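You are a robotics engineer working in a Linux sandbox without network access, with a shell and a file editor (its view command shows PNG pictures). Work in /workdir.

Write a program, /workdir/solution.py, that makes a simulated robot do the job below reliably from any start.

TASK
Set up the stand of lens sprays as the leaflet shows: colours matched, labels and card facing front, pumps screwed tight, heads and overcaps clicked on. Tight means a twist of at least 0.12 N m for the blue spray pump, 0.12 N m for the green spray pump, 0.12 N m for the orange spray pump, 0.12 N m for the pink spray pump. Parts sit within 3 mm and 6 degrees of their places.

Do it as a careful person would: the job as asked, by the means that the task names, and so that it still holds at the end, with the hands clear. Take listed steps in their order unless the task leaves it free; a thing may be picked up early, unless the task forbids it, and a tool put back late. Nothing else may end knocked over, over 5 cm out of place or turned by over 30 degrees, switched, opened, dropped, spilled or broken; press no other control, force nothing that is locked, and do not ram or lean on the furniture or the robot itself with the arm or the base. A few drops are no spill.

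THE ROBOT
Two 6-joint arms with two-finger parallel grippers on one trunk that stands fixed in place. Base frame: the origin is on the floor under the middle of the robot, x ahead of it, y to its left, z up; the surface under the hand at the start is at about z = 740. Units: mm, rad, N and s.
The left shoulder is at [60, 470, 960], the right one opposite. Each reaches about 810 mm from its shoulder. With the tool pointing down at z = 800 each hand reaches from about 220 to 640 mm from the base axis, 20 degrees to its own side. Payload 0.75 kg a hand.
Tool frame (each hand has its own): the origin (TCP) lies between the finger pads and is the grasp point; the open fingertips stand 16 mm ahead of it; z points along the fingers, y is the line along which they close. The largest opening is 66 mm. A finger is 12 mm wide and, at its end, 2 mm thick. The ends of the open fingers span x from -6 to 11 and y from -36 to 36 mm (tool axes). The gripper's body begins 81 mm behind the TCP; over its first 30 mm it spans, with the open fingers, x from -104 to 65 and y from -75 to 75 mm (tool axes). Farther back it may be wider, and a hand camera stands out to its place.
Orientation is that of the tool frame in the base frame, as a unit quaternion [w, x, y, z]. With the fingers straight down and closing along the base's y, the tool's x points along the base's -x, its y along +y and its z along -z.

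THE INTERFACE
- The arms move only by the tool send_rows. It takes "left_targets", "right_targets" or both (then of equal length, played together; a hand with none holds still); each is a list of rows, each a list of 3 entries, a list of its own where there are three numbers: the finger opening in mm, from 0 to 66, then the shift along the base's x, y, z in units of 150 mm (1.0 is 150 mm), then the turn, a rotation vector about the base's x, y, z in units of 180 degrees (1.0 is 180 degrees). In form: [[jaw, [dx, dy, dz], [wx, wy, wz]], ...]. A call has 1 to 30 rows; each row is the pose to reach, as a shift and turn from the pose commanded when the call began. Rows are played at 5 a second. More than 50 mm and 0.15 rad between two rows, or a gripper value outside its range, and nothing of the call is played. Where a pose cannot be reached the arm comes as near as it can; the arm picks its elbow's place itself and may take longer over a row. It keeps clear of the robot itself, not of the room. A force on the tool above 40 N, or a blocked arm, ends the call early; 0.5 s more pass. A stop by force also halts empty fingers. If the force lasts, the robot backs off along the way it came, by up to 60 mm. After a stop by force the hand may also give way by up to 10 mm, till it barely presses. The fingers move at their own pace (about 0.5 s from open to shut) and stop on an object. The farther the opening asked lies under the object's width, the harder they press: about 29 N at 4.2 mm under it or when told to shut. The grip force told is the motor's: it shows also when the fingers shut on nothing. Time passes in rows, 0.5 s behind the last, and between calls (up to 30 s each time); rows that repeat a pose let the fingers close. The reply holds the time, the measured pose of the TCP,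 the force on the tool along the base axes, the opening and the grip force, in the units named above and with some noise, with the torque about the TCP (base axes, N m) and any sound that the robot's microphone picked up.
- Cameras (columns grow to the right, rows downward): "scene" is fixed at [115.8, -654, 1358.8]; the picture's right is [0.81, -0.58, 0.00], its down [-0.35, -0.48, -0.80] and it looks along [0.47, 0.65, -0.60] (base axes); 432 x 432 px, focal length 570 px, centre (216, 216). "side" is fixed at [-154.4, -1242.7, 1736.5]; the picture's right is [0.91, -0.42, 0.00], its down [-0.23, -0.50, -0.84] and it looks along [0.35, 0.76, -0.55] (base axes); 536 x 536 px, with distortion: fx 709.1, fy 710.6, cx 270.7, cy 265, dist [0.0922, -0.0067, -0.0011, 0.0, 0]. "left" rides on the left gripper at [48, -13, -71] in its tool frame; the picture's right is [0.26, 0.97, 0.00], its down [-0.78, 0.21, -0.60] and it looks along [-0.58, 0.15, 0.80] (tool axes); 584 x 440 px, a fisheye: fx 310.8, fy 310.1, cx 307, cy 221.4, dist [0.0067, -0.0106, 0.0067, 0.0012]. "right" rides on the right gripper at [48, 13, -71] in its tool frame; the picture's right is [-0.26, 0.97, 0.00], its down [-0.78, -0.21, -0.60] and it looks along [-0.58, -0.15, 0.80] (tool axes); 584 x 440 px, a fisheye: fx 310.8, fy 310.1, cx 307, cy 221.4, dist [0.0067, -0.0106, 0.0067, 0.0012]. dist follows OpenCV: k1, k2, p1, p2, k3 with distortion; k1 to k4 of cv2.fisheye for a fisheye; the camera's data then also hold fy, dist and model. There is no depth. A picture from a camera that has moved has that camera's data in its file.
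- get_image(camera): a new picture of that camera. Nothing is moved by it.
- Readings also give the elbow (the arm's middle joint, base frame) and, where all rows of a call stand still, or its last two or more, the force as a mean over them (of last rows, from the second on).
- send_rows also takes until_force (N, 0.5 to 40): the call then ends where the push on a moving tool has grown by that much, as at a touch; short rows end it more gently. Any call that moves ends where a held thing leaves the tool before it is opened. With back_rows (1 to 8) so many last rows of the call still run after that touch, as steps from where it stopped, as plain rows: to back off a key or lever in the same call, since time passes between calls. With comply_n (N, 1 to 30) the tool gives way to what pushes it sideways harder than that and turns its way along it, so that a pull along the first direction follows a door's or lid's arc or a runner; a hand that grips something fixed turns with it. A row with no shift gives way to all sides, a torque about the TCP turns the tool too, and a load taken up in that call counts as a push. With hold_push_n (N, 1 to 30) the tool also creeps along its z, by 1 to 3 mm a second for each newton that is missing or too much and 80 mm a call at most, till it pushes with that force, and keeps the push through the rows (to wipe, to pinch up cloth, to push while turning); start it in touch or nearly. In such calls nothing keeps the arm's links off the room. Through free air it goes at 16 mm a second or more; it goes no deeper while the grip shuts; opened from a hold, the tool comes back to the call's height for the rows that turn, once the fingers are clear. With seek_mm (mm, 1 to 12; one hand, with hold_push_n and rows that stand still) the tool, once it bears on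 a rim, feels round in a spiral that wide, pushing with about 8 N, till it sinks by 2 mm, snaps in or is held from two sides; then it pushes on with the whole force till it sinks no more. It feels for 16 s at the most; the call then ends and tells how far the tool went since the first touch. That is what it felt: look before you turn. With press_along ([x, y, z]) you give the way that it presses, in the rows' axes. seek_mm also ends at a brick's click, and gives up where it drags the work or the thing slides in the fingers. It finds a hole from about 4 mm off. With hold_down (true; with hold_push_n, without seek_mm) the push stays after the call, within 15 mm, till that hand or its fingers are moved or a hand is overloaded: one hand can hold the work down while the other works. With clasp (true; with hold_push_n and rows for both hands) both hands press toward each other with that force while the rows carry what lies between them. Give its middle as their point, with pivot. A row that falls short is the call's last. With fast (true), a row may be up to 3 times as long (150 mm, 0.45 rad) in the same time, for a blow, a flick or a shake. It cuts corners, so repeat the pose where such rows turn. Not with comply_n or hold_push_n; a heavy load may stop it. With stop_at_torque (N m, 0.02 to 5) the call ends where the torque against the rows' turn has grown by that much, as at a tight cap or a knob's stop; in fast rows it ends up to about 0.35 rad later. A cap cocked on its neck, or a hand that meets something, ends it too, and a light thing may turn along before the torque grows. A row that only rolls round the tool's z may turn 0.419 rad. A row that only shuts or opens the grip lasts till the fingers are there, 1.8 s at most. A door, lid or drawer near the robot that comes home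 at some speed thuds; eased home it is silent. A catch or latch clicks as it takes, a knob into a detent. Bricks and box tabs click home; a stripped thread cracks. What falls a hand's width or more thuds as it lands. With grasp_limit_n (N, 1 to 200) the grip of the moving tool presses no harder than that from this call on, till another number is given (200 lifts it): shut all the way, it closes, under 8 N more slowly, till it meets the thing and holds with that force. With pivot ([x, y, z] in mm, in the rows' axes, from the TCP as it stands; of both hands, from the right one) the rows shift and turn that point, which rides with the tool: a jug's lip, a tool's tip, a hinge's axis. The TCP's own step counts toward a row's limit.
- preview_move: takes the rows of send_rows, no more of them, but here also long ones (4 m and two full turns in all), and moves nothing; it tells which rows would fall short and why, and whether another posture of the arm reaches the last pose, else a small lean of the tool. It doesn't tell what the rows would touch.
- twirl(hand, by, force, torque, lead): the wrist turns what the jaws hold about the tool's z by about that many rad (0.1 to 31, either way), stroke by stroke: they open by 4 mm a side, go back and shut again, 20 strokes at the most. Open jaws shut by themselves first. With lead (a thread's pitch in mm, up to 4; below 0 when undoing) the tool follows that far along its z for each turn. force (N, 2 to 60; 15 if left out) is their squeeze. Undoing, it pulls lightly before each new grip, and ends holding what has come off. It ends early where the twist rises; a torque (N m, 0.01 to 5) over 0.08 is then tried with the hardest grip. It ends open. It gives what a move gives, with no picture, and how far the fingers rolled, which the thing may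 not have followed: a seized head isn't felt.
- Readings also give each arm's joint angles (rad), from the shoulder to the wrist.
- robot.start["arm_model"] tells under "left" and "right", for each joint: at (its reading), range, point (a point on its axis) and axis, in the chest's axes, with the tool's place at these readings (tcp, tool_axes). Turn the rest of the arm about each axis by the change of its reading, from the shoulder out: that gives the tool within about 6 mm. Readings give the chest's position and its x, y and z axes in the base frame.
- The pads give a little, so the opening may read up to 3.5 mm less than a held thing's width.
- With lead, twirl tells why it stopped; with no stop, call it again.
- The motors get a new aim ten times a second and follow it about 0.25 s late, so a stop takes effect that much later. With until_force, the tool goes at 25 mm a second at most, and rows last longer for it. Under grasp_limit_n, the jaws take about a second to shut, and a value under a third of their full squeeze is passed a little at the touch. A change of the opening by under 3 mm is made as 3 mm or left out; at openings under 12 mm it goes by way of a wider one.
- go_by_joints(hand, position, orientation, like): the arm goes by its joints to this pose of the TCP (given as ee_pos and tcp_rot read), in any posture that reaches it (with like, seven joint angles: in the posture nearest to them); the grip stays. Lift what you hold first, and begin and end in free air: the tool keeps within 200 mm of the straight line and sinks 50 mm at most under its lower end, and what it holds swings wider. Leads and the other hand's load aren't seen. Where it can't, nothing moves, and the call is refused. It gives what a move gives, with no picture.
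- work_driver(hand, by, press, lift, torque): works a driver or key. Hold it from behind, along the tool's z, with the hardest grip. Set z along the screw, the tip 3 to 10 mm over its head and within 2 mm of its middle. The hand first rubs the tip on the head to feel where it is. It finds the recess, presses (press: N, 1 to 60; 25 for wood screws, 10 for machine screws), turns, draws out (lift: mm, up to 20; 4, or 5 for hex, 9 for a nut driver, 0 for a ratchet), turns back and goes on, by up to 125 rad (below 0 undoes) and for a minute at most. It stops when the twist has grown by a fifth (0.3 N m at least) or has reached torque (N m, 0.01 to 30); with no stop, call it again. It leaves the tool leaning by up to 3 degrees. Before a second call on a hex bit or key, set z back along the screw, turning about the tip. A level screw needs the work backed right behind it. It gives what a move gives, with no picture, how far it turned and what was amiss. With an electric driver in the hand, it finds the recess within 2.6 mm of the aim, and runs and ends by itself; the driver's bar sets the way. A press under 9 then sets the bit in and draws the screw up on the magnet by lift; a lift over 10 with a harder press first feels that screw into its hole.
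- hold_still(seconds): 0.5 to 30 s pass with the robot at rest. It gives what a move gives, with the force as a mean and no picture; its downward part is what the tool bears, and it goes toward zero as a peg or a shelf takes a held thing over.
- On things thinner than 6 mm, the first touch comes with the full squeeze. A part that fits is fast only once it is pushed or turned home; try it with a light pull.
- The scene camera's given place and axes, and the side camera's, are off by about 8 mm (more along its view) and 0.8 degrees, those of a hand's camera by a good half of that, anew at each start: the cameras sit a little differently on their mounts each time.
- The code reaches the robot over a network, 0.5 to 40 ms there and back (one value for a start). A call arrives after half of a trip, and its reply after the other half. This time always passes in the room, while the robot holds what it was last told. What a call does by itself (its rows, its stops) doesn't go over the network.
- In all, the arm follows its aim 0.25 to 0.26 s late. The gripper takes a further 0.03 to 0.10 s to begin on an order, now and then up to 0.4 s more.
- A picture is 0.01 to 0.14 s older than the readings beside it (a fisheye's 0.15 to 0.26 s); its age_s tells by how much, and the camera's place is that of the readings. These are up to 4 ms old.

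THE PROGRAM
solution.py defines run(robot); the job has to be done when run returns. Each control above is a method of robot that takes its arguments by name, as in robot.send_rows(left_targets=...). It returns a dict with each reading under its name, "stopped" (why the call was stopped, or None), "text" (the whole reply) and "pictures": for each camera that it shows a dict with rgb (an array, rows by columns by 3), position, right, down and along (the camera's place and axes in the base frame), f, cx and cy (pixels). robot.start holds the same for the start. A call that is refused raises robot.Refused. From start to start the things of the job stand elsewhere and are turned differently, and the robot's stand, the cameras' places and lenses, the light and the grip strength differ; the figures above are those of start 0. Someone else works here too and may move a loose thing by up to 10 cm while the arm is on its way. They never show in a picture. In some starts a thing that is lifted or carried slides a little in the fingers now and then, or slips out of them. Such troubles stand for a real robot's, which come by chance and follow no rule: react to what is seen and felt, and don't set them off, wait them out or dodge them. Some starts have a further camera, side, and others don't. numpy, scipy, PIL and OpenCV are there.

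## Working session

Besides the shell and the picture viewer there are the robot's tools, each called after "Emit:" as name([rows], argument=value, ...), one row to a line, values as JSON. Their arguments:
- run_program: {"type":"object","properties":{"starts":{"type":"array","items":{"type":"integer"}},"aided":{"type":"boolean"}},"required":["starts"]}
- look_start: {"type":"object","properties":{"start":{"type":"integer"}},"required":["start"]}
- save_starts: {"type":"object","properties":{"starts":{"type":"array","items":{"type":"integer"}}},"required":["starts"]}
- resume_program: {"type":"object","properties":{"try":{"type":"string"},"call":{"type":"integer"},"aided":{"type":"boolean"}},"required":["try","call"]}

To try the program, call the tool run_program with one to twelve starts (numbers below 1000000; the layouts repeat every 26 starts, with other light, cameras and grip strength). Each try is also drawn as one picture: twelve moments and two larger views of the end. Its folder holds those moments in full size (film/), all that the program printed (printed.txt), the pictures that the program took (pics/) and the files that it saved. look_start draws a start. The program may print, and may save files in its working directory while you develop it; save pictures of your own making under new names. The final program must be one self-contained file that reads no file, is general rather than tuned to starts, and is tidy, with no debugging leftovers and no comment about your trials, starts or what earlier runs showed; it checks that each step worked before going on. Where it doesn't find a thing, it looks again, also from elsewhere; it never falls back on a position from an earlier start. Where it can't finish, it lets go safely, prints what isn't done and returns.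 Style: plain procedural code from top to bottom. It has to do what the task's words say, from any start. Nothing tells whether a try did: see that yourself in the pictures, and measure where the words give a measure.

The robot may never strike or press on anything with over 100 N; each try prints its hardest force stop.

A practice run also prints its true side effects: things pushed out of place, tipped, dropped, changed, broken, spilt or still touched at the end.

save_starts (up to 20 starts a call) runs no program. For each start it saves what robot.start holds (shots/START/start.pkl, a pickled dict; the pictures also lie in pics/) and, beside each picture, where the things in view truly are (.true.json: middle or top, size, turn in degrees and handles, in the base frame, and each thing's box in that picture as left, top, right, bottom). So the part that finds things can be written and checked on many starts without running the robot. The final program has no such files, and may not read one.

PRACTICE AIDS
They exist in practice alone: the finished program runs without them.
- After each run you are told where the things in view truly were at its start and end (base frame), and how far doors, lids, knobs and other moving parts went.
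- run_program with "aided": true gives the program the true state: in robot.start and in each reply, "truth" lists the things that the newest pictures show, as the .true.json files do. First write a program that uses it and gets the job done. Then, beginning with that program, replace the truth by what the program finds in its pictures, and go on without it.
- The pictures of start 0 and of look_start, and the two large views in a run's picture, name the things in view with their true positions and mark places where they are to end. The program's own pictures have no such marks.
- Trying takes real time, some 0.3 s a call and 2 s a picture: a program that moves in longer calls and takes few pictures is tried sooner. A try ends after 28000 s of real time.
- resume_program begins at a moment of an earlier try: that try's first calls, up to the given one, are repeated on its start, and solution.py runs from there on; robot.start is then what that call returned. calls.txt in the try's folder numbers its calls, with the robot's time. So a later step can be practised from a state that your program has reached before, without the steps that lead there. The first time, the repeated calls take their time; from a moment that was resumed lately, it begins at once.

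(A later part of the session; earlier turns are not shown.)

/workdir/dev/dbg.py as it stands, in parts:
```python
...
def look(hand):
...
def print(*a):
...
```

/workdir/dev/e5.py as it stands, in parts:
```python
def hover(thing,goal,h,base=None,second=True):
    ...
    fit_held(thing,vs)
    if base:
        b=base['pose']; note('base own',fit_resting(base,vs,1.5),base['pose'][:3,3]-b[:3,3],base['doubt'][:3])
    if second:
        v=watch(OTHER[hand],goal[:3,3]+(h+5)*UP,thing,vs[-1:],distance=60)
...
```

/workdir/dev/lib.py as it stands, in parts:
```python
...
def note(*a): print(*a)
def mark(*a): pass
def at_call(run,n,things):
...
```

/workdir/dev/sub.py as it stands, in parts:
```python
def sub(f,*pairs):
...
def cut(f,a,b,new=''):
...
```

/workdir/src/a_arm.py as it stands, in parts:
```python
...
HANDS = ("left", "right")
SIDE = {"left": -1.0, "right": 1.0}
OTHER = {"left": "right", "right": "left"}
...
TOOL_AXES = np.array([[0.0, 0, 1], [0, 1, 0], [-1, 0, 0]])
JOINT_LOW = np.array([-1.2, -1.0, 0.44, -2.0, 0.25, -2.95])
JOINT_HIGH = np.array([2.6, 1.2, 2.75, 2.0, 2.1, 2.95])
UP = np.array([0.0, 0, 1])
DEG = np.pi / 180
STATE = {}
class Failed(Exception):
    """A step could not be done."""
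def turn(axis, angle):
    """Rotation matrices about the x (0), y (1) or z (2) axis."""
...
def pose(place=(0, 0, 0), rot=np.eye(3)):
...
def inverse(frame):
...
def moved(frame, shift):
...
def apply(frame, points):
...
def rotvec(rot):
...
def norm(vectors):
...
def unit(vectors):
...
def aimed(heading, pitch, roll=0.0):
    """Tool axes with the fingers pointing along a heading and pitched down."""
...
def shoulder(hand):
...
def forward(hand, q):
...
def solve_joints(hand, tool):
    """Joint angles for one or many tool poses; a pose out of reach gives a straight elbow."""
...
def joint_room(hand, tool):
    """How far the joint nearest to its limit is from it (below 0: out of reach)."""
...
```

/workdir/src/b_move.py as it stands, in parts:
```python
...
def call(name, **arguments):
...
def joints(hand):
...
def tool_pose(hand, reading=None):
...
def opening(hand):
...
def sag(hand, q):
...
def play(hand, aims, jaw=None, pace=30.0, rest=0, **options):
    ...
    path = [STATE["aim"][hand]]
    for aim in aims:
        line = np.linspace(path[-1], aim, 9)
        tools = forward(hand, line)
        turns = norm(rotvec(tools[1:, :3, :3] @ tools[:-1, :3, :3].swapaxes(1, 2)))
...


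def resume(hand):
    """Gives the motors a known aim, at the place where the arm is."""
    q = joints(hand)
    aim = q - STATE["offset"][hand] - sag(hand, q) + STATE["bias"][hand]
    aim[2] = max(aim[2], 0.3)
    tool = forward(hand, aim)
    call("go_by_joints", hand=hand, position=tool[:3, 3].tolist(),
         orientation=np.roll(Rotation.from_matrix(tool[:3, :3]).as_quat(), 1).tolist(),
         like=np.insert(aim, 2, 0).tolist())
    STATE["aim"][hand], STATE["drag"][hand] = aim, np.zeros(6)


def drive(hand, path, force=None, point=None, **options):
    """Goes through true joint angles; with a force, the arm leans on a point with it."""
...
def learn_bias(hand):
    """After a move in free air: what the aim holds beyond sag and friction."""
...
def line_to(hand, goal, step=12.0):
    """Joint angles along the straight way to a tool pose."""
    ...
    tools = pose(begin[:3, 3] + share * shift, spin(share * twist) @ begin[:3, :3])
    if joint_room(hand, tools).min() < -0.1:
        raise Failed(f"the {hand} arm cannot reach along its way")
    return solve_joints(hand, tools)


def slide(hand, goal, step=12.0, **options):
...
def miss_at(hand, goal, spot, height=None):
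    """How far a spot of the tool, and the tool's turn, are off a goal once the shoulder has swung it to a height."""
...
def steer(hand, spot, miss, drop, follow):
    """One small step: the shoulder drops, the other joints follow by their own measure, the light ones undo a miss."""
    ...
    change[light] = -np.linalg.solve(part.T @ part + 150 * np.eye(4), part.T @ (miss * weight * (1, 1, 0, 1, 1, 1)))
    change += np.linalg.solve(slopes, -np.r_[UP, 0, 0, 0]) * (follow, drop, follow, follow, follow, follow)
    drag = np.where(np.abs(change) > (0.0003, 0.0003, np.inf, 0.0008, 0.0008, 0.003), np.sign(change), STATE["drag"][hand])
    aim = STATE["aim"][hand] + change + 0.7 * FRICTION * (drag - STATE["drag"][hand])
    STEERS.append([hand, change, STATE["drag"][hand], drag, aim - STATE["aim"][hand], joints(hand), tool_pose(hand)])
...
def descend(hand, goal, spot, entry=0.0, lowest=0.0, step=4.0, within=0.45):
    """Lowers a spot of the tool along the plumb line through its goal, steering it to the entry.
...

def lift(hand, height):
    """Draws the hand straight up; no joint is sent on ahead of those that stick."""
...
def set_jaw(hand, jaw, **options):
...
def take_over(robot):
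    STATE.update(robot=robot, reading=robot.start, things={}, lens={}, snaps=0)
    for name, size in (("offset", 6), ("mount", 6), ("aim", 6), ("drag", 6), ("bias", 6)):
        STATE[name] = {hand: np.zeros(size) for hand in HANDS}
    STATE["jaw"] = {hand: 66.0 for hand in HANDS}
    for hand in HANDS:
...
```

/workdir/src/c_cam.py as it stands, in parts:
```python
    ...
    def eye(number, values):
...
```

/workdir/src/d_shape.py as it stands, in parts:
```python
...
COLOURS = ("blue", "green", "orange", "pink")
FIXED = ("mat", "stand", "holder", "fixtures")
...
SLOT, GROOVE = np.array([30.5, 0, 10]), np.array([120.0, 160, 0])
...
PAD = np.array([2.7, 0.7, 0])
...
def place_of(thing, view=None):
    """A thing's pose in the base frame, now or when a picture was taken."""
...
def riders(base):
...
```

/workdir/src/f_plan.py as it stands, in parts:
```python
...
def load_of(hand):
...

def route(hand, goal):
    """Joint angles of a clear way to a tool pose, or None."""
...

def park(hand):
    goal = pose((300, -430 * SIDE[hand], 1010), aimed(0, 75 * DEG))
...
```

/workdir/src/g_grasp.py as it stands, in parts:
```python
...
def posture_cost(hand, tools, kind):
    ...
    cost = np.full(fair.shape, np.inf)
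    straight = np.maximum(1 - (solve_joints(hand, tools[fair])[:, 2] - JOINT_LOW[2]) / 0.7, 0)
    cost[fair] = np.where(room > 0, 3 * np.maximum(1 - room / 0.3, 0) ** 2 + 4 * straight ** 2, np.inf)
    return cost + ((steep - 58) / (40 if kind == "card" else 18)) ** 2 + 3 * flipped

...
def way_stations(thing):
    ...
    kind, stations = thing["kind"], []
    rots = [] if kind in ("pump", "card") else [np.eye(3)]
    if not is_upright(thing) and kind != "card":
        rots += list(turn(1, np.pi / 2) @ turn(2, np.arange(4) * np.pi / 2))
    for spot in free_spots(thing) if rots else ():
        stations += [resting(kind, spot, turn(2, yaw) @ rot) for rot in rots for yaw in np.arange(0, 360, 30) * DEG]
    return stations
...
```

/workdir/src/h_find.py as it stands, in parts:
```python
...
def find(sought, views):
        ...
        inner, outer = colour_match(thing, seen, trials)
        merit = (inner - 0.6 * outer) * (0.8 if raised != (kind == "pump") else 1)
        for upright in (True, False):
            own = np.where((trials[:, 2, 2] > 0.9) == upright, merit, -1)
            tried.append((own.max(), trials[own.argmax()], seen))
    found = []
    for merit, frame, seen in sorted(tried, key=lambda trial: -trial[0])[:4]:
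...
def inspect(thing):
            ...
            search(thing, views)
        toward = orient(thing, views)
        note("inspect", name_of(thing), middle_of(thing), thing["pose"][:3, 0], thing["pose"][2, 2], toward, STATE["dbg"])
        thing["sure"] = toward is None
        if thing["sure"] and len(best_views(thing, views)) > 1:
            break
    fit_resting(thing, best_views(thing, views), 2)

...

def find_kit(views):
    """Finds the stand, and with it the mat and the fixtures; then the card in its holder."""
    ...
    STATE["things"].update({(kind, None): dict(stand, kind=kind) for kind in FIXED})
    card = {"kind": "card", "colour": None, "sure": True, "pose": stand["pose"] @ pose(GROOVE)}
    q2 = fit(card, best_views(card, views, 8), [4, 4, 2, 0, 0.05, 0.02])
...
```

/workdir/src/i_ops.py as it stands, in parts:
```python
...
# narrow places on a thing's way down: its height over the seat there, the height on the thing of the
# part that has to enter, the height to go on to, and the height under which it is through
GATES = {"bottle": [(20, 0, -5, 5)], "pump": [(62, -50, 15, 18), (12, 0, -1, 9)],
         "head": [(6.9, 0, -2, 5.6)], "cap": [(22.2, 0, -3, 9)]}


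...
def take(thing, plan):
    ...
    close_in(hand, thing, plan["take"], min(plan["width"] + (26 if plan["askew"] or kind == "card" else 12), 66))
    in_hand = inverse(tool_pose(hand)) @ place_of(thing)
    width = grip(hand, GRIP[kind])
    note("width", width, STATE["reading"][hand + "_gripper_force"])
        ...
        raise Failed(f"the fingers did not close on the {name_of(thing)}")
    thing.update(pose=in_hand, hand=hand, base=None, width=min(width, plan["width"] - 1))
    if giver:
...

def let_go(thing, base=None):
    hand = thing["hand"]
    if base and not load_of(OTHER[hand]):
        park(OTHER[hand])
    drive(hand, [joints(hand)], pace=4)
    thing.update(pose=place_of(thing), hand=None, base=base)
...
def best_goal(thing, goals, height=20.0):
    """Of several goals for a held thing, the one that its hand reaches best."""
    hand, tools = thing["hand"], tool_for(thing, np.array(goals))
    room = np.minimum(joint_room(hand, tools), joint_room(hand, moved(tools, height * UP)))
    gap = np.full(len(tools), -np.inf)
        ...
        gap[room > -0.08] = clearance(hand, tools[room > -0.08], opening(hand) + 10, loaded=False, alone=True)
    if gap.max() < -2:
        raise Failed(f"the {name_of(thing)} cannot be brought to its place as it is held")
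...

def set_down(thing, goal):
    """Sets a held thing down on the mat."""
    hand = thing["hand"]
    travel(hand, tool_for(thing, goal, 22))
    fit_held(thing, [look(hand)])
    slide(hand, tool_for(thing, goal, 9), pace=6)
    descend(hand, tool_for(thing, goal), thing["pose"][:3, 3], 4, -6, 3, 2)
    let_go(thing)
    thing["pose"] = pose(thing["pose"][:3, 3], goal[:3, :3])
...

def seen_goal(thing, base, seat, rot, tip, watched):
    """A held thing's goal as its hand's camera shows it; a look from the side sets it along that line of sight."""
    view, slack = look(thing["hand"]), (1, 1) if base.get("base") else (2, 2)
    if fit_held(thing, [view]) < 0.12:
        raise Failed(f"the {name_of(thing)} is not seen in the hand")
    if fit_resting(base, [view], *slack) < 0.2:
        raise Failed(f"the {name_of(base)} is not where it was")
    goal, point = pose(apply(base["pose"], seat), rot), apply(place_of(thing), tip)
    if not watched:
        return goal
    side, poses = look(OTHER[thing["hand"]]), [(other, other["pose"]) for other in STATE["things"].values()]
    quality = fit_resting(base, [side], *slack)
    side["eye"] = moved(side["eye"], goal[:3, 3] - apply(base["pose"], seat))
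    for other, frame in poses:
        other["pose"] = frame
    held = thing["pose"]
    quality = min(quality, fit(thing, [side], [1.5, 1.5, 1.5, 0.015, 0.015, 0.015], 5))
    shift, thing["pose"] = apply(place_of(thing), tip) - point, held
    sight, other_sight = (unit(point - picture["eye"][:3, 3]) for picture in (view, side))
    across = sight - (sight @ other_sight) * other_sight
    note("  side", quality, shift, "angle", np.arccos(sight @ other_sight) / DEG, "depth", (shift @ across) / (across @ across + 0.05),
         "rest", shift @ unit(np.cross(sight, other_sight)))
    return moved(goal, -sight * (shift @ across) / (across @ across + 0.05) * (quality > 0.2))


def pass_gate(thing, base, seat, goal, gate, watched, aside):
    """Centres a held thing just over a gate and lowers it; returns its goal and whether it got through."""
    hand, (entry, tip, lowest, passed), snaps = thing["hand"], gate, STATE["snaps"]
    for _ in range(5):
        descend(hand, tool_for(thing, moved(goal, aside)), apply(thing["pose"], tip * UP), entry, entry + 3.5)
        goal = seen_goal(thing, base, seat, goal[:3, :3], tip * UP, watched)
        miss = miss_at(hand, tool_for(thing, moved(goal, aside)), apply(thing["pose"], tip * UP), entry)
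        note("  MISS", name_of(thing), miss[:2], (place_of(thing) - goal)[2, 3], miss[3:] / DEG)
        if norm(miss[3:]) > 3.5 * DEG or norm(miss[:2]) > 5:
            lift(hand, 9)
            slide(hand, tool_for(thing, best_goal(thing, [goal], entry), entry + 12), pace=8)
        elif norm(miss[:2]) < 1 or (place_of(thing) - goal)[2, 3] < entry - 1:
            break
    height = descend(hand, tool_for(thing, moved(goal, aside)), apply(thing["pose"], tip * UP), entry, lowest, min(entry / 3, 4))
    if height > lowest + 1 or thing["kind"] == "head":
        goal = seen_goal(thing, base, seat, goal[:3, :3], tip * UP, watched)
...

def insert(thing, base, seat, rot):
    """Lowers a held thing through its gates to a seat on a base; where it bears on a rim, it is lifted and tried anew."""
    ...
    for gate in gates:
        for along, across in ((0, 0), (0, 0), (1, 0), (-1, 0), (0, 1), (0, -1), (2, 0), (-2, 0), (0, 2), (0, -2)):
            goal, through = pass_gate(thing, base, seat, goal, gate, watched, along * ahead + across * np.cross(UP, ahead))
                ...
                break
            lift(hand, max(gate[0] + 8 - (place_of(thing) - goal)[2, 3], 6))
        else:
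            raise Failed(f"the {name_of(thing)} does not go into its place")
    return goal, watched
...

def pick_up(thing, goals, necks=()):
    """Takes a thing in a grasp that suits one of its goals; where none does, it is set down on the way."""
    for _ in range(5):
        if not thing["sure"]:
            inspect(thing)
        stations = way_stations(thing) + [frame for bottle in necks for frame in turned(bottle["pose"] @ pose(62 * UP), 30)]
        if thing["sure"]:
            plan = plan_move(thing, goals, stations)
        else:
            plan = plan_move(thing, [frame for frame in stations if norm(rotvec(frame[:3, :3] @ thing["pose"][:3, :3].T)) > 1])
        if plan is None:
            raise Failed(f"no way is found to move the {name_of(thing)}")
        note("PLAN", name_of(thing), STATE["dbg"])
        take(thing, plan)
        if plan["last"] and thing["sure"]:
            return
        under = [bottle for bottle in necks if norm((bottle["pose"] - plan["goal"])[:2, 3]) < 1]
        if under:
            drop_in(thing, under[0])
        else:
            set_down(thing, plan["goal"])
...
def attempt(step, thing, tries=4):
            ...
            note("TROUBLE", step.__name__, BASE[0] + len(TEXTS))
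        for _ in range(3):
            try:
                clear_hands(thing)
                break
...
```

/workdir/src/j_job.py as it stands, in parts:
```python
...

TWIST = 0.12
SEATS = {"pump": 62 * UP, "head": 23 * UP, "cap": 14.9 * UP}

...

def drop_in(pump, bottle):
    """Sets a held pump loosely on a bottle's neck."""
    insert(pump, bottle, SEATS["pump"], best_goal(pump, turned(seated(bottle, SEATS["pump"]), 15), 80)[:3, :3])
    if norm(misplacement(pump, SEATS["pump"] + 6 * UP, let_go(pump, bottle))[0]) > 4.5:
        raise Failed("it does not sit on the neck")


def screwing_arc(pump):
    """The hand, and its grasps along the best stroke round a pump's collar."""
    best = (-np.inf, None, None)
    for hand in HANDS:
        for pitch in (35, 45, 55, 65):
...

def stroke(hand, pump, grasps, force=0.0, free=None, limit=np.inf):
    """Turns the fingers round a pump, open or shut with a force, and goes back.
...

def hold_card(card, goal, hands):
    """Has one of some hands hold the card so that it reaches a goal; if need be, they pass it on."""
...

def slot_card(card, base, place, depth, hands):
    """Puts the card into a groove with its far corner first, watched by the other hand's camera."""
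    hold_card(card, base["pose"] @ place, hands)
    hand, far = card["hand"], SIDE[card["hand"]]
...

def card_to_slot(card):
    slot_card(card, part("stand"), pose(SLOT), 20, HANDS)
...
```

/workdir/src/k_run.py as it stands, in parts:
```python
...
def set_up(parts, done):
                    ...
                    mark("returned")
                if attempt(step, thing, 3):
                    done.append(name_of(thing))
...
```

```bash
cd /workdir/src && cat ../dev/sub.py && python3 - <<'E'
exec(open('/workdir/dev/sub.py').read())
sub('a_arm.py','''JOINT_LOW = np.array([-1.2, -1.0, 0.44, -2.0, 0.25, -2.95])
JOINT_HIGH = np.array([2.6, 1.2, 2.75, 2.0, 2.1, 2.95])
''','''# the joint angles that moves are planned in, and the wider stops that the motors' aim is kept in
JOINT_LOW = np.array([-1.2, -1.0, 0.44, -2.0, 0.25, -2.9])
JOINT_HIGH = np.array([2.6, 1.2, 2.75, 2.0, 2.1, 2.9])
JOINT_STOPS = np.array([[-2.9, -1.7, 0.3, -2.9, -1.7, -2.95], [2.9, 1.218, 3.0, 2.9, 2.17, 2.95]])
''')
sub('b_move.py','''    for aim in aims:
        line = np.linspace(path[-1], aim, 9)
''','''    for aim in np.clip(np.reshape(aims, (-1, 6)), *JOINT_STOPS):
        line = np.linspace(path[-1], aim, 9)
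''')
cut('b_move.py','def resume(hand):','def drive(','''def resume(hand):
    """Gives the motors a known aim, at the place where the arm is."""
    q = joints(hand)
    STATE["aim"][hand], STATE["drag"][hand], STATE["known"][hand] = q - STATE["offset"][hand], np.zeros(6), False
    aim = np.clip(STATE["aim"][hand] - sag(hand, q) + STATE["bias"][hand], *JOINT_STOPS)
    tool = forward(hand, aim)
    call("go_by_joints", hand=hand, position=tool[:3, 3].tolist(),
         orientation=np.roll(Rotation.from_matrix(tool[:3, :3]).as_quat(), 1).tolist(),
         like=np.insert(aim, 2, 0).tolist())
    STATE["aim"][hand], STATE["known"][hand] = aim, True


''')
sub('b_move.py','''    if joint_room(hand, tools).min() < -0.1:
        raise Failed(f"the {hand} arm cannot reach along its way")
    return solve_joints(hand, tools)
''','''    path = np.clip(solve_joints(hand, tools), *(JOINT_STOPS + STATE["offset"][hand]))
    if norm((forward(hand, path) - tools)[:, :3, 3]).max() > 15 or path[:, 4].min() < 0.05:
        raise Failed(f"the {hand} arm cannot reach along its way")
    return path
''',
'''    change += np.linalg.solve(slopes, -np.r_[UP, 0, 0, 0]) * (follow, drop, follow, follow, follow, follow)
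    drag = np.where(np.abs(change) > (0.0003, 0.0003, np.inf, 0.0008, 0.0008, 0.003), np.sign(change), STATE["drag"][hand])
''','''    whole = slopes * np.repeat([1, 300], 3)[:, None]
    plumb = np.linalg.solve(whole.T @ whole + np.diag([0, 0, 2500, 0, 0, 0]), -whole[2])
    change += plumb * follow
    change[1] -= (drop + follow * slopes[2] @ plumb) / slopes[2, 1]
    drag = np.where(np.abs(change) > (0.0003, np.inf, np.inf, 0.0008, 0.0008, 0.003), np.sign(change), STATE["drag"][hand])
    drag[1] = 1 if drop else drag[1]
''',
'''def lift(hand, height):''','''def rub(hand, goal, spot):
    """Moves a spot that bears on a rim round its goal in a growing spiral, till it sinks."""
    height = miss_at(hand, goal, spot)[2]
    trace = []
    for step in range(24):
        aside = turn(2, step * 50 * DEG)[:, 0] * (0.8 + 0.12 * step)
        steer(hand, spot, 0.8 * miss_at(hand, moved(goal, aside), spot), 0.2, 0)
        trace.append("%.1f,%.1f,%.1f" % tuple(miss_at(hand, goal, spot)[:3]))
        if miss_at(hand, goal, spot)[2] < height - 1.5:
            break
    note("    RUB", step, round(height, 1), " ".join(trace), STATE["reading"][hand + "_wrist_force"])


def lift(hand, height):''',
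'''    for name, size in (("offset", 6), ("mount", 6), ("aim", 6), ("drag", 6), ("bias", 6)):
        STATE[name] = {hand: np.zeros(size) for hand in HANDS}
''','''    for name in ("offset", "mount", "aim", "drag", "bias"):
        STATE[name] = {hand: np.zeros(6) for hand in HANDS}
''','lens={}, snaps=0)','lens={}, known={}, snaps=0)')
cut('f_plan.py','def route(hand, goal):','def park(','''def ways_out(hand, q):
    """First steps from joint angles into the open: none, upward ones, and those that gain the most room."""
    tool, around = forward(hand, q), unit(lattice(*[[-1, 0, 1]] * 3))
    back = unit((shoulder(hand) - tool[:3, 3]) * (1, 1, 0))
    room = sum(clearance(hand, moved(tool, far * around)) for far in (20, 40, 70)) + 4 * around @ (UP + back)
    room[joint_room(hand, moved(tool, 65 * around)) < 0] = -np.inf
    best, second = 65 * around[np.argsort(-room)[:2]]
    ways = [[45 * UP], [100 * UP + 10 * back], [170 * UP + 50 * back], [70 * UP + 120 * back],
            [best], [second], [best, best + 90 * UP + 50 * back]]
    return [[]] + [list(solve_joints(hand, moved(tool, way))) for way in ways if joint_room(hand, moved(tool, way)).min() > 0]


def route(hand, goal):
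    """Joint angles of a clear way to a tool pose, or None."""
    begin, end = joints(hand), solve_joints(hand, goal)
    firsts, lasts = ways_out(hand, begin), ways_out(hand, end)
    ways = [first + last[::-1] + [end] for first in firsts for last in lasts]
    chance = np.random.default_rng(0)
    for _ in range(40):
        via = (begin + end) / 2 + chance.normal((0, -0.35, 0.2, 0, 0, 0), (0.3, 0.25, 0.3, 0.1, 0.4, 0.3))
        if joint_room(hand, forward(hand, via)) > 0:
            ways.append(firsts[chance.integers(len(firsts))] + [via] + lasts[chance.integers(len(lasts))][::-1] + [end])
    levers, narrow = np.array([600, 600, 450, 150, 200, 100]), None
    for way in sorted(ways, key=lambda way: norm(np.diff([begin] + way, axis=0) * levers).sum()):
        path = np.vstack([[begin]] + [np.linspace(a, b, int(norm((b - a) * levers) / 14) + 2)[1:]
                                      for a, b in zip([begin] + way, way)])
        gap = clearance(hand, forward(hand, path))
        gone = np.r_[0, np.cumsum(norm(np.diff(path, axis=0) * levers))]
        wide, enough = ((gap + 2 >= np.minimum(np.minimum(gap[0] + growth * gone, gap[-1] + growth * (gone[-1] - gone)), room)).all()
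                        for growth, room in ((0.1, 22), (0.02, 14)))
        if wide:
            return way
        narrow = narrow or (way if enough else None)
    return narrow


def travel(hand, goal, jaw=None, pace=34.0):
    way = route(hand, goal)
    if way is None:
        raise Failed(f"the {hand} arm finds no clear way")
    for q in way[:-1]:
        drive(hand, [q], pace=pace)
    drive(hand, way[-1:], jaw=jaw, pace=pace, rest=1)
    if STATE["known"][hand]:
        learn_bias(hand)
    else:
        resume(hand)


''')
sub('g_grasp.py','''    straight = np.maximum(1 - (solve_joints(hand, tools[fair])[:, 2] - JOINT_LOW[2]) / 0.7, 0)
    cost[fair] = np.where(room > 0, 3 * np.maximum(1 - room / 0.3, 0) ** 2 + 4 * straight ** 2, np.inf)
''','''    straight = np.maximum(1 - (solve_joints(hand, tools[fair])[:, 2] - JOINT_LOW[2]) / 0.7, 0)
    cost[fair] = np.where(room > 0, 3 * np.maximum(1 - room / 0.3, 0) ** 2 + 4 * straight ** 2 + 10 * straight ** 6, np.inf)
''')
# ---- ops
sub('i_ops.py','''# part that has to enter, the height to go on to, and the height under which it is through
GATES = {"bottle": [(20, 0, -5, 5)], "pump": [(62, -50, 15, 18), (12, 0, -1, 9)],
         "head": [(6.9, 0, -2, 5.6)], "cap": [(22.2, 0, -3, 9)]}
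''','''# part that has to enter, the height to go on to, and how low and how near the middle it is once through
GATES = {"bottle": [(20, 0, -5, 5, 4)], "pump": [(62, -50, 15, 57, 7), (12, 0, -1, 9, 3.5)],
         "head": [(6.9, 0, -2, 5.6, 4)], "cap": [(22.2, 0, -3, 9, 4)]}
''',
'''    in_hand = inverse(tool_pose(hand)) @ place_of(thing)
''','''    in_hand, home = inverse(tool_pose(hand)) @ place_of(thing), place_of(thing)
''',
'''thing.update(pose=in_hand, hand=hand, base=None, width=min(width, plan["width"] - 1))''',
'''thing.update(pose=in_hand, hand=hand, base=None, home=home, depth=0.0, width=min(width, plan["width"] - 1))''',
'''    if base and not load_of(OTHER[hand]):
        park(OTHER[hand])
    drive''','''    if base:
        make_room(hand)
    drive''',
'''def let_go(thing''','''def make_room(hand):
    """Parks the other hand, if it is empty and can get away."""
    try:
        if not load_of(OTHER[hand]):
            park(OTHER[hand])
    except Failed as trouble:
        print(trouble)


def let_go(thing''',
'''def set_down(thing, goal):
    """Sets a held thing down on the mat."""
    hand = thing["hand"]
    travel(hand, tool_for(thing, goal, 22))
    fit_held(thing, [look(hand)])
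    slide(hand, tool_for(thing, goal, 9), pace=6)
    descend(hand, tool_for(thing, goal), thing["pose"][:3, 3], 4, -6, 3, 2)
''','''def set_down(thing, goal, depth=0.0):
    """Sets a held thing down on the mat, or into a hole of some depth."""
    hand = thing["hand"]
    make_room(hand)
    travel(hand, tool_for(thing, goal, depth + 22))
    fit_held(thing, [look(hand)])
    slide(hand, tool_for(thing, goal, depth + 9), pace=6)
    descend(hand, tool_for(thing, goal), apply(thing["pose"], -depth * UP), depth or 4, -6, 3, 0.6 if depth else 2)
''')
cut('i_ops.py','def seen_goal(','def insert(','''def seen_goal(thing, base, seat, rot, tip, watched):
    """A held thing's goal as its hand's camera shows it; a look from the side sets it along that line of sight."""
    view, slack = look(thing["hand"]), (1, 1) if base.get("base") else (2, 2)
    if fit_held(thing, [view]) < 0.12:
        raise Failed(f"the {name_of(thing)} is not seen in the hand")
    if fit_resting(base, [view], *slack) < 0.15 and best_views(base, [view]):
        raise Failed(f"the {name_of(base)} is not where it was")
    goal, point = pose(apply(base["pose"], seat), rot), apply(place_of(thing), tip)
    sight = unit(point - view["eye"][:3, 3])
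    if watched:
        side, poses = look(OTHER[thing["hand"]]), [(other, other["pose"]) for other in STATE["things"].values()]
        quality = fit_resting(base, [side], *slack)
        point = point + apply(base["pose"], seat) - goal[:3, 3] + thing["depth"] * sight
        thing["pose"] = moved(thing["pose"], (point - apply(place_of(thing), tip)) @ tool_pose(thing["hand"])[:3, :3])
        quality = min(quality, fit(thing, [side], [2, 2, 2, 0.015, 0.015, 0.015], 6))
        shift, other_sight = apply(place_of(thing), tip) - point, unit(point - side["eye"][:3, 3])
        for other, frame in poses:
            other["pose"] = frame
        across = sight - (sight @ other_sight) * other_sight
        thing["depth"] += (shift @ across) / (across @ across + 0.05) * (quality > 0.28)
        note("  side", quality, shift, "angle", np.arccos(sight @ other_sight) / DEG, "depth", thing["depth"],
             "rest", shift @ unit(np.cross(sight, other_sight)))
    return moved(goal, -thing["depth"] * sight)


def pass_gate(thing, base, seat, goal, gate, watched, aside):
    """Centres a held thing just over a gate and lowers it; returns its goal and whether it got through."""
    hand, (entry, tip, lowest, passed, near), snaps = thing["hand"], gate, STATE["snaps"]
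    for _ in range(5):
        descend(hand, tool_for(thing, moved(goal, aside)), apply(thing["pose"], tip * UP), entry, entry + 3.5)
        goal = seen_goal(thing, base, seat, goal[:3, :3], tip * UP, watched)
        miss = miss_at(hand, tool_for(thing, moved(goal, aside)), apply(thing["pose"], tip * UP), entry)
        note("  MISS", name_of(thing), miss[:2], (place_of(thing) - goal)[2, 3], miss[3:] / DEG)
        if norm(miss[3:]) > 3.5 * DEG or norm(miss[:2]) > 5:
            lift(hand, 9)
            slide(hand, tool_for(thing, best_goal(thing, [goal], entry), entry + 12), pace=8)
        elif norm(miss[:2]) < 1.5 or (place_of(thing) - goal)[2, 3] < entry - 1:
            break
    for rubbed in (False, True):
        height = descend(hand, tool_for(thing, moved(goal, aside)), apply(thing["pose"], tip * UP), entry, lowest, min(entry / 3, 4))
        if height > lowest + 1 or thing["kind"] == "head":
            goal = seen_goal(thing, base, seat, goal[:3, :3], tip * UP, watched) if STATE["snaps"] == snaps else goal
        miss = (place_of(thing) - goal)[:3, 3]
        note("  DOWN", name_of(thing), miss, STATE["reading"][hand + "_wrist_force"])
        if STATE["snaps"] > snaps or (miss[2] < passed and norm(miss[:2]) < near):
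            return goal, True
        if not rubbed and not tip and miss[2] > entry - 3.5:
            rub(hand, tool_for(thing, goal), thing["pose"][:3, 3])
    return goal, False


''')
sub('i_ops.py',"((0, 0), (0, 0), (1, 0), (-1, 0), (0, 1), (0, -1), (2, 0), (-2, 0), (0, 2), (0, -2))","((0, 0), (0, 0), (1, 0), (-1, 0), (0, 1), (0, -1))",
'''            lift(hand, max(gate[0] + 8 - (place_of(thing) - goal)[2, 3], 6))
''','''            lift(hand, max(gate[0] + 8 - (place_of(thing) - goal)[2, 3], 6))
            slide(hand, tool_for(thing, goal, gate[0] + 11), pace=6)
''')
cut('i_ops.py','def pick_up(',None,'''def pick_up(thing, goals, necks=()):
    """Takes a thing in a grasp that suits one of its goals; where none does, it is set down on the way."""
    for _ in range(5):
        if thing.get("hand"):
            return
        if not thing["sure"]:
            inspect(thing)
        stations = way_stations(thing) + [frame for bottle in necks for frame in turned(bottle["pose"] @ pose(62 * UP), 30)]
        if thing["sure"]:
            plan = plan_move(thing, goals, stations)
        else:
            plan = plan_move(thing, [frame for frame in stations if norm(rotvec(frame[:3, :3] @ thing["pose"][:3, :3].T)) > 1])
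        if plan is None:
            raise Failed(f"no way is found to move the {name_of(thing)}")
        note("PLAN", name_of(thing), STATE["dbg"])
        take(thing, plan)
        if not (plan["last"] and thing["sure"]):
            set_down(thing, plan["goal"])
    raise Failed(f"the {name_of(thing)} could not be taken the right way round")
''') if False else None
E
grep -n "" ../dev/sub.py | head; grep -n "lattice" *.py | head -3
```

```text
def sub(f,*pairs):
    s=open(f).read()
    for a,b in zip(pairs[::2],pairs[1::2]):
        assert s.count(a)==1,(f,a,s.count(a)); s=s.replace(a,b)
    open(f,'w').write(s)
def cut(f,a,b,new=''):
    s=open(f).read(); i=s.index(a); j=s.index(b,i) if b else len(s); open(f,'w').write(s[:i]+new+s[j:])
1:def sub(f,*pairs):
2:    s=open(f).read()
3:    for a,b in zip(pairs[::2],pairs[1::2]):
4:        assert s.count(a)==1,(f,a,s.count(a)); s=s.replace(a,b)
5:    open(f,'w').write(s)
6:def cut(f,a,b,new=''):
7:    s=open(f).read(); i=s.index(a); j=s.index(b,i) if b else len(s); open(f,'w').write(s[:i]+new+s[j:])
f_plan.py:73:    tool, around = forward(hand, q), unit(lattice(*[[-1, 0, 1]] * 3))
h_find.py:14:def lattice(*axes):
h_find.py:27:MARKS_OF = {"bottle": [(lattice([-16.7], [-9, -3, 3, 9], [27, 33, 49, 56]), lattice([-16.7], [-9, 0, 9], [14, 19]),
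```

```bash
cd /workdir/src && python3 - <<'E'
exec(open('/workdir/dev/sub.py').read())
cut('i_ops.py','def pick_up(',None,'''def pick_up(thing, goals):
    """Takes a thing in a grasp that suits one of its goals; where none does, it is set down on the way."""
    for _ in range(6):
        if thing.get("hand") and thing["ready"]:
            return
        if not thing["sure"]:
            inspect(thing)
        stations = way_stations(thing)
        if thing["sure"]:
            plan = plan_move(thing, goals, stations)
        else:
            plan = plan_move(thing, [frame for frame in stations if norm(rotvec(frame[:3, :3] @ thing["pose"][:3, :3].T)) > 1])
        if plan is None:
            raise Failed(f"no way is found to move the {name_of(thing)}")
        note("PLAN", name_of(thing), STATE["dbg"])
        take(thing, plan)
        thing["ready"] = plan["last"] and thing["sure"]
        if not thing["ready"]:
            set_down(thing, plan["goal"])
    raise Failed(f"the {name_of(thing)} could not be taken the right way round")


# ---------------------------------------------------------------- mishaps

def draw_out(load):
    """Lifts a held thing till it is clear of whatever it is in."""
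    points = apply(place_of(load), outer_points(load))
    height = next((up for up in range(0, 100, 8) if gaps(points + up * UP, 0, (load,)).min() > 5), 0)
    if height:
        lift(load["hand"], height + 6)


def put_aside(load):
    """Sets a held thing down where it can be taken anew: a pump in its rack, anything else on the mat."""
    if load["kind"] == "pump" and load["home"][2, 2] > 0.9:
        return set_down(load, best_goal(load, turned(load["home"], 15), LIFT["pump"]), 50)
    rot = place_of(load)[:3, :3]
    try:
        goal = best_goal(load, way_stations(load))
    except Failed:
        goal = best_goal(load, [resting(load["kind"], spot, turn(2, yaw * DEG) @ rot)
                                for spot in free_spots(load) for yaw in range(0, 360, 30)])
    set_down(load, goal)


def recover(keep):
    """Frees the hands after a mishap; the card stays held, and if asked, so does a part that is held right."""
    for hand in sorted(HANDS, key=lambda hand: load_of(hand) is None):
        load = load_of(hand)
        if load and has_slipped_out(load):
            load.update(pose=place_of(load), hand=None, sure=False)
            if load["kind"] != "card":
                load["pose"] = moved(load["pose"], (MAT_TOP + 15 - middle_of(load)[2]) * UP)
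                STATE["things"].pop((load["kind"], load["colour"]))
        elif load:
            draw_out(load)
        if not load_of(hand) and clearance(hand, tool_pose(hand)[None], alone=True)[0] < 10:
            withdraw(hand, max(opening(hand) + 12, STATE["jaw"][hand]))
    for load in filter(None, map(load_of, HANDS)):
        if load["kind"] != "card" and not (keep and load["ready"]):
            put_aside(load)
    check_stand()


def attempt(step, thing, tries=4):
    """Does a step on a thing, if need be several times; tells whether it worked."""
    for left in range(tries)[::-1]:
        try:
            step(thing)
            return True
        except Failed as trouble:
            print(f"{name_of(thing)}: {trouble}")
            note("TROUBLE", step.__name__, BASE[0] + len(TEXTS))
        for _ in range(3):
            try:
                recover(left % 2 == 1)
                break
            except Failed as trouble:
                print(f"while freeing the hands: {trouble}")
        thing["sure"] = bool(thing.get("hand"))
    return False
''')
sub('i_ops.py','home=home, depth=0.0, width','home=home, depth=0.0, ready=False, width',
'''    hand, tools = thing["hand"], tool_for(thing, np.array(goals))
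''','''    hand, tools = thing["hand"], tool_for(thing, np.reshape(goals, (-1, 4, 4)))
''','if gap.max() < -2:','if not (gap > -2).any():')
sub('g_grasp.py','''    rots = [] if kind in ("pump", "card") else [np.eye(3)]
    if not is_upright(thing) and kind != "card":
        rots += list(turn(1, np.pi / 2) @ turn(2, np.arange(4) * np.pi / 2))
    for spot in free_spots(thing) if rots else ():
''','''    rots = [] if kind == "pump" else [np.eye(3)]
    if kind == "pump" or not is_upright(thing):
        rots += list(turn(1, np.pi / 2) @ turn(2, np.arange(4) * np.pi / 2))
    for spot in free_spots(thing):
''')
# ---- finding
sub('h_find.py','''        merit = (inner - 0.6 * outer) * (0.8 if raised != (kind == "pump") else 1)
''','''        merit = (inner - 0.6 * outer) * (0.8 if raised != (kind == "pump") else 1)
        if kind == "pump" and not raised and seen:
            tube = apply(trials, lattice([0], [0], np.arange(-45, -4, 5))).reshape(-1, 3)
            merit += 0.6 * inner * np.mean([painted(view, tube, "white") for view in seen], 0).reshape(len(trials), -1).mean(1)
''',
'''        toward = orient(thing, views)
''','''        toward, asked = orient(thing, views), toward
''',
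'''        if thing["sure"] and len(best_views(thing, views)) > 1:
            break
''','''        if (thing["sure"] or (asked is not None and toward @ asked > 0.9)) and len(best_views(thing, views)) > 1:
            break
''')
cut('h_find.py','def find_kit(views):','    card = {"kind": "card"','''def find_stand(views):
    """The pose of the dark block that is the stand."""
    xs, ys = np.arange(330, 740, 5), np.arange(-330, 330, 5)
    dark = votes(views, lattice(xs, ys, [MAT_TOP + 30]), "dark").reshape(len(xs), len(ys)).astype(np.float32)
    trials = []
    for yaw in np.arange(-45, 46, 3) * DEG:
        local = np.abs(lattice(np.arange(-160, 161, 5), np.arange(-170, 171, 5), [0]) @ turn(2, yaw))[:, :2] - (45, 135)
        inside, around = local.max(1) < 0, np.abs(local.max(1) - 18) < 12
        match = cv2.filter2D(dark, -1, (inside / inside.sum() - around / around.sum()).reshape(65, -1))
        i, j = np.unravel_index(match.argmax(), match.shape)
        trials.append((match.max(), xs[i], ys[j], yaw))
    match, x, y, yaw = max(trials)
    stand = {"kind": "stand", "colour": None, "pose": pose((x, y, MAT_TOP), turn(2, yaw))}
    if match < 0.25 or fit(stand, best_views(stand, views, 10), [6, 6, 2, 0, 0, 0.04], 12) < 0.15:
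        raise Failed("the stand is not found")
    return stand["pose"]


def check_stand():
    """Looks whether the stand is where it was, and finds it anew if not."""
    stand = STATE["things"]["stand", None]
    middle = middle_of(stand)[None] + 20 * UP
    views = list(filter(None, [view_of(middle, [stand] + riders(stand), toward=(-0.5, 0, 1), away=270)]))
    if not views or fit_resting(stand, views, 4, 1.5) > 0.3:
        return
    views += filter(None, [view_of(middle + (0, side, 90), [stand] + riders(stand), toward=(-100, side, 200), away=270)
                           for side in (-120, 120)])
    del STATE["things"]["stand", None]
    try:
        put(stand, find_stand(views))
    finally:
        STATE["things"]["stand", None] = stand


def find_kit(views):
    """Finds the stand, and with it the mat and the fixtures; then the card in its holder."""
    frame = find_stand(views)
    STATE["things"].update({(kind, None): {"kind": kind, "colour": None, "pose": frame} for kind in FIXED})
''')
cut('h_find.py','    card = {"kind": "card"',None,'''    card = {"kind": "card", "colour": None, "sure": True, "pose": frame @ pose(GROOVE)}
    if fit(card, best_views(card, views, 8), [4, 4, 2, 0, 0.05, 0.02]) < 0.2:
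        raise Failed("the card is not found")
    STATE["things"]["card", None] = card
''')
# ---- job
cut('j_job.py','def drop_in(','def screwing_arc(','''def drop_in(pump, bottle):
    """Sets a pump loosely on a bottle's neck."""
    goals, loose = turned(seated(bottle, SEATS["pump"]), 15), SEATS["pump"] + THREAD_LENGTH * UP
    pick_up(pump, goals)
    insert(pump, bottle, SEATS["pump"], best_goal(pump, goals, 80)[:3, :3])
    pump["turns"] = 0.0
    if norm(misplacement(pump, loose, let_go(pump, bottle))[0]) > 5:
        raise Failed("it does not sit on the neck")


''')
cut('j_job.py','def stroke(','def hold_card(','''def stroke(hand, pump, grasps, force, free=None, limit=np.inf):
    """Turns the fingers round a pump, open or shut with a force, and goes back.

    Given the twists of a free stroke, it goes piece by piece, returns the twists read beyond
    those, and ends where three in a row pass a limit.
    """
    middle, twists = pump["pose"][:3, 3], []
    path = solve_joints(hand, moved(grasps[1:], middle))
    if force:
        grip(hand, force)
    for piece in [path] if free is None else path[:, None]:
        drive(hand, piece, force=-2 * UP * bool(force), point=middle, pace=12, rest=1)
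        twists += [0.0] * len(piece) if free is None else [STATE["reading"][hand + "_ft_torque"][2] - free[len(twists)]]
        if len(twists) > 2 and np.mean(twists[-3:]) > limit:
            break
    drive(hand, [joints(hand)])
    set_jaw(hand, 36)
    drive(hand, solve_joints(hand, moved(grasps[len(twists)::-1], middle + 2 * UP)), pace=25)
    learn_bias(hand)
    return twists


def screw_tight(pump, bottle):
    """Turns a pump down its thread stroke by stroke, till a firm grip meets well over the twist asked for."""
    hand, grasps = screwing_arc(pump)
    note("ARC", hand, len(grasps), np.arctan2(grasps[0, 1, 2], grasps[0, 0, 2]) / DEG, np.arcsin(-grasps[0, 2, 2]) / DEG)
    park(OTHER[hand])
    follow_thread(pump, bottle)
    close_in(hand, pump, grasps[0], 36)
    free, force, tight, most = stroke(hand, pump, grasps, 0, np.zeros(len(grasps))), 14, False, pump["turns"] + 6
    while pump["turns"] < most and not tight:
        follow_thread(pump, bottle)
        if fit_resting(bottle, [look(hand)], 1.0, 0.4) < 0.12:
            raise Failed("it is not seen between the fingers")
        descend(hand, moved(grasps[0], pump["pose"][:3, 3]), PAD + (0, 0, 10), within=0.8)
        limit, near = TWIST if force == 14 else 1.5 * TWIST, (pump["turns"] + 0.6) * THREAD_PITCH > THREAD_LENGTH
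        twists = stroke(hand, pump, grasps, force, free if near else None, limit)
        pump["turns"] += len(twists) / 24
        note("STROKE", pump["turns"], force, np.array(twists))
        tight = force > 14 and np.mean(twists[-3:]) > limit
        if np.mean(twists[-3:]) > TWIST or (pump["turns"] - 1) * THREAD_PITCH > THREAD_LENGTH:
            force = min(force + 6, 38)
    withdraw(hand, 36)
    if not tight:
        raise Failed("it does not get tight")
    misplacement(pump, SEATS["pump"], hand)
    put(pump, seated(bottle, SEATS["pump"]))


def follow_thread(pump, bottle):
    put(pump, pose(apply(bottle["pose"], SEATS["pump"] + max(THREAD_LENGTH - pump["turns"] * THREAD_PITCH, 0) * UP)))


def fit_pump(pump):
    bottle = part("bottle", pump["colour"])
    if pump.get("base") and not pump["sure"]:
        inspect(pump)
    if not pump.get("base"):
        drop_in(pump, bottle)
    mark("screw_" + pump["colour"])
    screw_tight(pump, bottle)


def press_home(thing, pump, goal, watched, snaps):
    """Presses a head or an overcap ever harder while it stays centred; tells whether it has gone home."""
    for limit in (14, 22, 35):
        press(thing, limit, snaps)
        if STATE["snaps"] > snaps:
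            return True
        miss = (place_of(thing) - seen_goal(thing, pump, SEATS[thing["kind"]], goal[:3, :3], 0 * UP, watched))[:3, 3]
        note("PRESSED", name_of(thing), miss)
        if norm(miss[:2]) > 4:
            break
    return False


def click_on(thing):
    """Sets a head or an overcap on its pump and presses it till it snaps home."""
    pump, seat = part("pump", thing["colour"]), SEATS[thing["kind"]]
    goals = turned(seated(pump, seat), 15 if thing["kind"] == "cap" else 360)
    pick_up(thing, goals)
    mark("held_" + name_of(thing).replace(" ", "_"))
    hand, snaps = thing["hand"], STATE["snaps"]
    goal, watched = insert(thing, pump, seat, best_goal(thing, goals, 45)[:3, :3])
    for _ in range(3):
        if press_home(thing, pump, goal, watched, snaps):
            break
        drive(hand, [joints(hand)], pace=4)
        slide(hand, tool_for(thing, goal, (place_of(thing) - goal)[2, 3] + 5), pace=4)
        goal = pass_gate(thing, pump, seat, goal, GATES[thing["kind"]][0], watched, 0 * UP)[0]
    note("SNAPPED", STATE["snaps"] - snaps, STATE["reading"][hand + "_wrist_force"])
    height = misplacement(thing, seat, let_go(thing, pump))[0][2]
    if STATE["snaps"] == snaps and height > 1.5:
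        raise Failed("it does not click on")
    put(thing, seated(pump, seat))


''')
sub('j_job.py','TWIST = 0.12\n','TWIST, THREAD_LENGTH, THREAD_PITCH = 0.12, 6.0, 2.0\n')
cut('j_job.py','def slot_card(','    hold_card(card, base','''def sink_card(card, goal, tilted, corner, depth):
    """With one corner in a groove: slides the card to that end, levels it, and lets it down."""
    hand, along, ends = card["hand"], goal[:3, :3] @ unit(corner), np.array([corner, -corner])
    for _ in range(4):
        if corner_miss(card, tilted, corner)[2] < depth - 4:
            break
        steer_corner(card, tilted, corner, 2.5, 0.4)
    for push in (4, 7, 10):
        for frame, height in ((tilted, depth - 7), (goal, depth - 12)):
            drive(hand, line_to(hand, tool_for(card, moved(frame, push * along), height), 2), pace=2)
        corner_miss(card, goal, corner)
        if apply(inverse(goal) @ place_of(card), ends)[:, 2].max() < depth - 3:
            break
    else:
        raise Failed("its other corner does not find the groove")
    for height in (-1, -4):
        aside = (place_of(card) - goal)[:3, 3] * (1, 1, 0)
        drive(hand, line_to(hand, tool_for(card, moved(goal, aside), height), 2), pace=2)
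        corner_miss(card, goal, corner)
        if apply(inverse(goal) @ place_of(card), ends)[:, 2].max() < 4:
            break


def slot_card(card, base, place, depth, hands):
    """Puts the card into a groove with its far corner first, watched by the other hand's camera."""
''')
cut('j_job.py','''    for _ in range(3):
        for _ in range(2):
            steer_corner''','def card_to_slot','''    sink_card(card, moved(goal, aside), moved(tilted, aside), corner, depth)
    let_go(card)
    quality = fit_resting(card, [look(OTHER[hand])], 2, 3)
    note("MISS card", quality, apply(inverse(goal) @ card["pose"], [corner, -corner])[:, 2], rotvec(card["pose"][:3, :3]) / DEG)
    if quality < 0.15 or apply(inverse(goal) @ card["pose"], [corner, -corner])[:, 2].max() > 4:
        raise Failed("it does not sit down in the groove")


''')
sub('k_run.py','if attempt(step, thing, 3):','if attempt(step, thing):')
E
cd .. && cat > dev/stop.py <<'E'
STOP=None; MOST=7
def ONLY(parts): return COLOURS
E
./mk.sh dev/stop.py dev/j.py && python3 dev/names.py && python3 - <<'E'
exec(open('/workdir/dev/lib.py').read())
import re
for run in ('022_start3','022_start6','022_start20'):
    V,_=load(run); m=re.search(r'(\d+) TROUBLE \w+ (\d+)',open(f'runs/{run}/log.txt').read()); at_call(run,int(m[2]),V[int(m[1])-1]['things'])
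    h='left'; g=pose((300, -430 * SIDE[h], 1010), aimed(0, 75 * DEG)); t0=time.time(); w=route(h,g); print(w and len(w),time.time()-t0)
V,_=load('022_start4')
for idx in ([49],[49,50],[53],[57,58,59,60]):
    STATE['things']=V[49]['things']; t={'kind':'pump','colour':'orange'}; print(find(t,[V[i] for i in idx]),t.get('pose',np.eye(4))[:3,2:].T.ravel(),STATE['dbg'])
V,_=load('022_start2'); STATE['things']=V[86]['things']; s=STATE['things'].pop(('stand',None))
for idx in ([86,94],[3,14,15]):
  try: print(find_stand([V[i] for i in idx])[:3,3],s['pose'][:3,3])
  except Failed as e: print(e)
E
```

```text
unused {'total'} in colour_match
UNDEFINED ['SAVED'] in restore
unused {'parts'} in ONLY
unused globals ['aided_world', 'on_level', 'run', 'time']
2 0.11284542083740234
2 0.14264798164367676
1 0.11529898643493652
True [  0.94  -0.34  -0.   323.19 103.55 762.  ] [array([0.7 , 0.22, 0.68, 0.33, 0.66]), array([0.31, 0.2 , 0.19, 0.14, 0.5 ])]
True [ -0.3   -0.95   0.   335.01  99.76 760.48] [array([0.93, 0.36, 0.82, 0.41, 0.46]), array([0.93, 0.36, 0.82, 0.41, 0.55])]
True [ -0.29  -0.96   0.   334.97 107.14 761.81] [array([0.88, 0.35, 0.73, 0.34, 0.86]), array([0.27, 0.18, 0.09, 0.  , 0.6 ])]
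True [ -0.3   -0.95   0.   334.89 107.55 761.13] [array([1.04, 0.41, 0.82, 0.32, 0.67]), array([0.54, 0.14, 0.64, 0.4 , 0.51])]
[475.06  18.34 751.  ] [475.67  17.86 752.13]
[472.16  18.39 748.47] [475.67  17.86 752.13]
```

```bash
cd /workdir && ls && cat dev/stop.py && cat mk.sh && wc -l src/*.py solution.py && python3 dev/names.py solution.py; df -h /workdir | tail -1; du -sh runs
```

```text
__pycache__
dev
mk.sh
pics
runs
shots
solution.py
src
start0
tools
STOP=None; MOST=7
def ONLY(parts): return COLOURS
#!/bin/bash
cd /workdir; cat src/[a-y]_*.py dev/dbg.py dev/common.py "$@" > solution.py; python3 -m py_compile solution.py
   139 src/a_arm.py
   216 src/b_move.py
   175 src/c_cam.py
   127 src/d_shape.py
   151 src/e_see.py
   153 src/f_plan.py
   139 src/g_grasp.py
   311 src/h_find.py
   348 src/i_ops.py
   298 src/j_job.py
    48 src/k_run.py
  2181 solution.py
  4286 total
unused {'total'} in colour_match
UNDEFINED ['SAVED'] in restore
unused {'parts'} in ONLY
unused globals ['aided_world', 'on_level', 'run', 'time']
/dev/vda        252G  2.6G   79G   4% /
1.1G	runs
```

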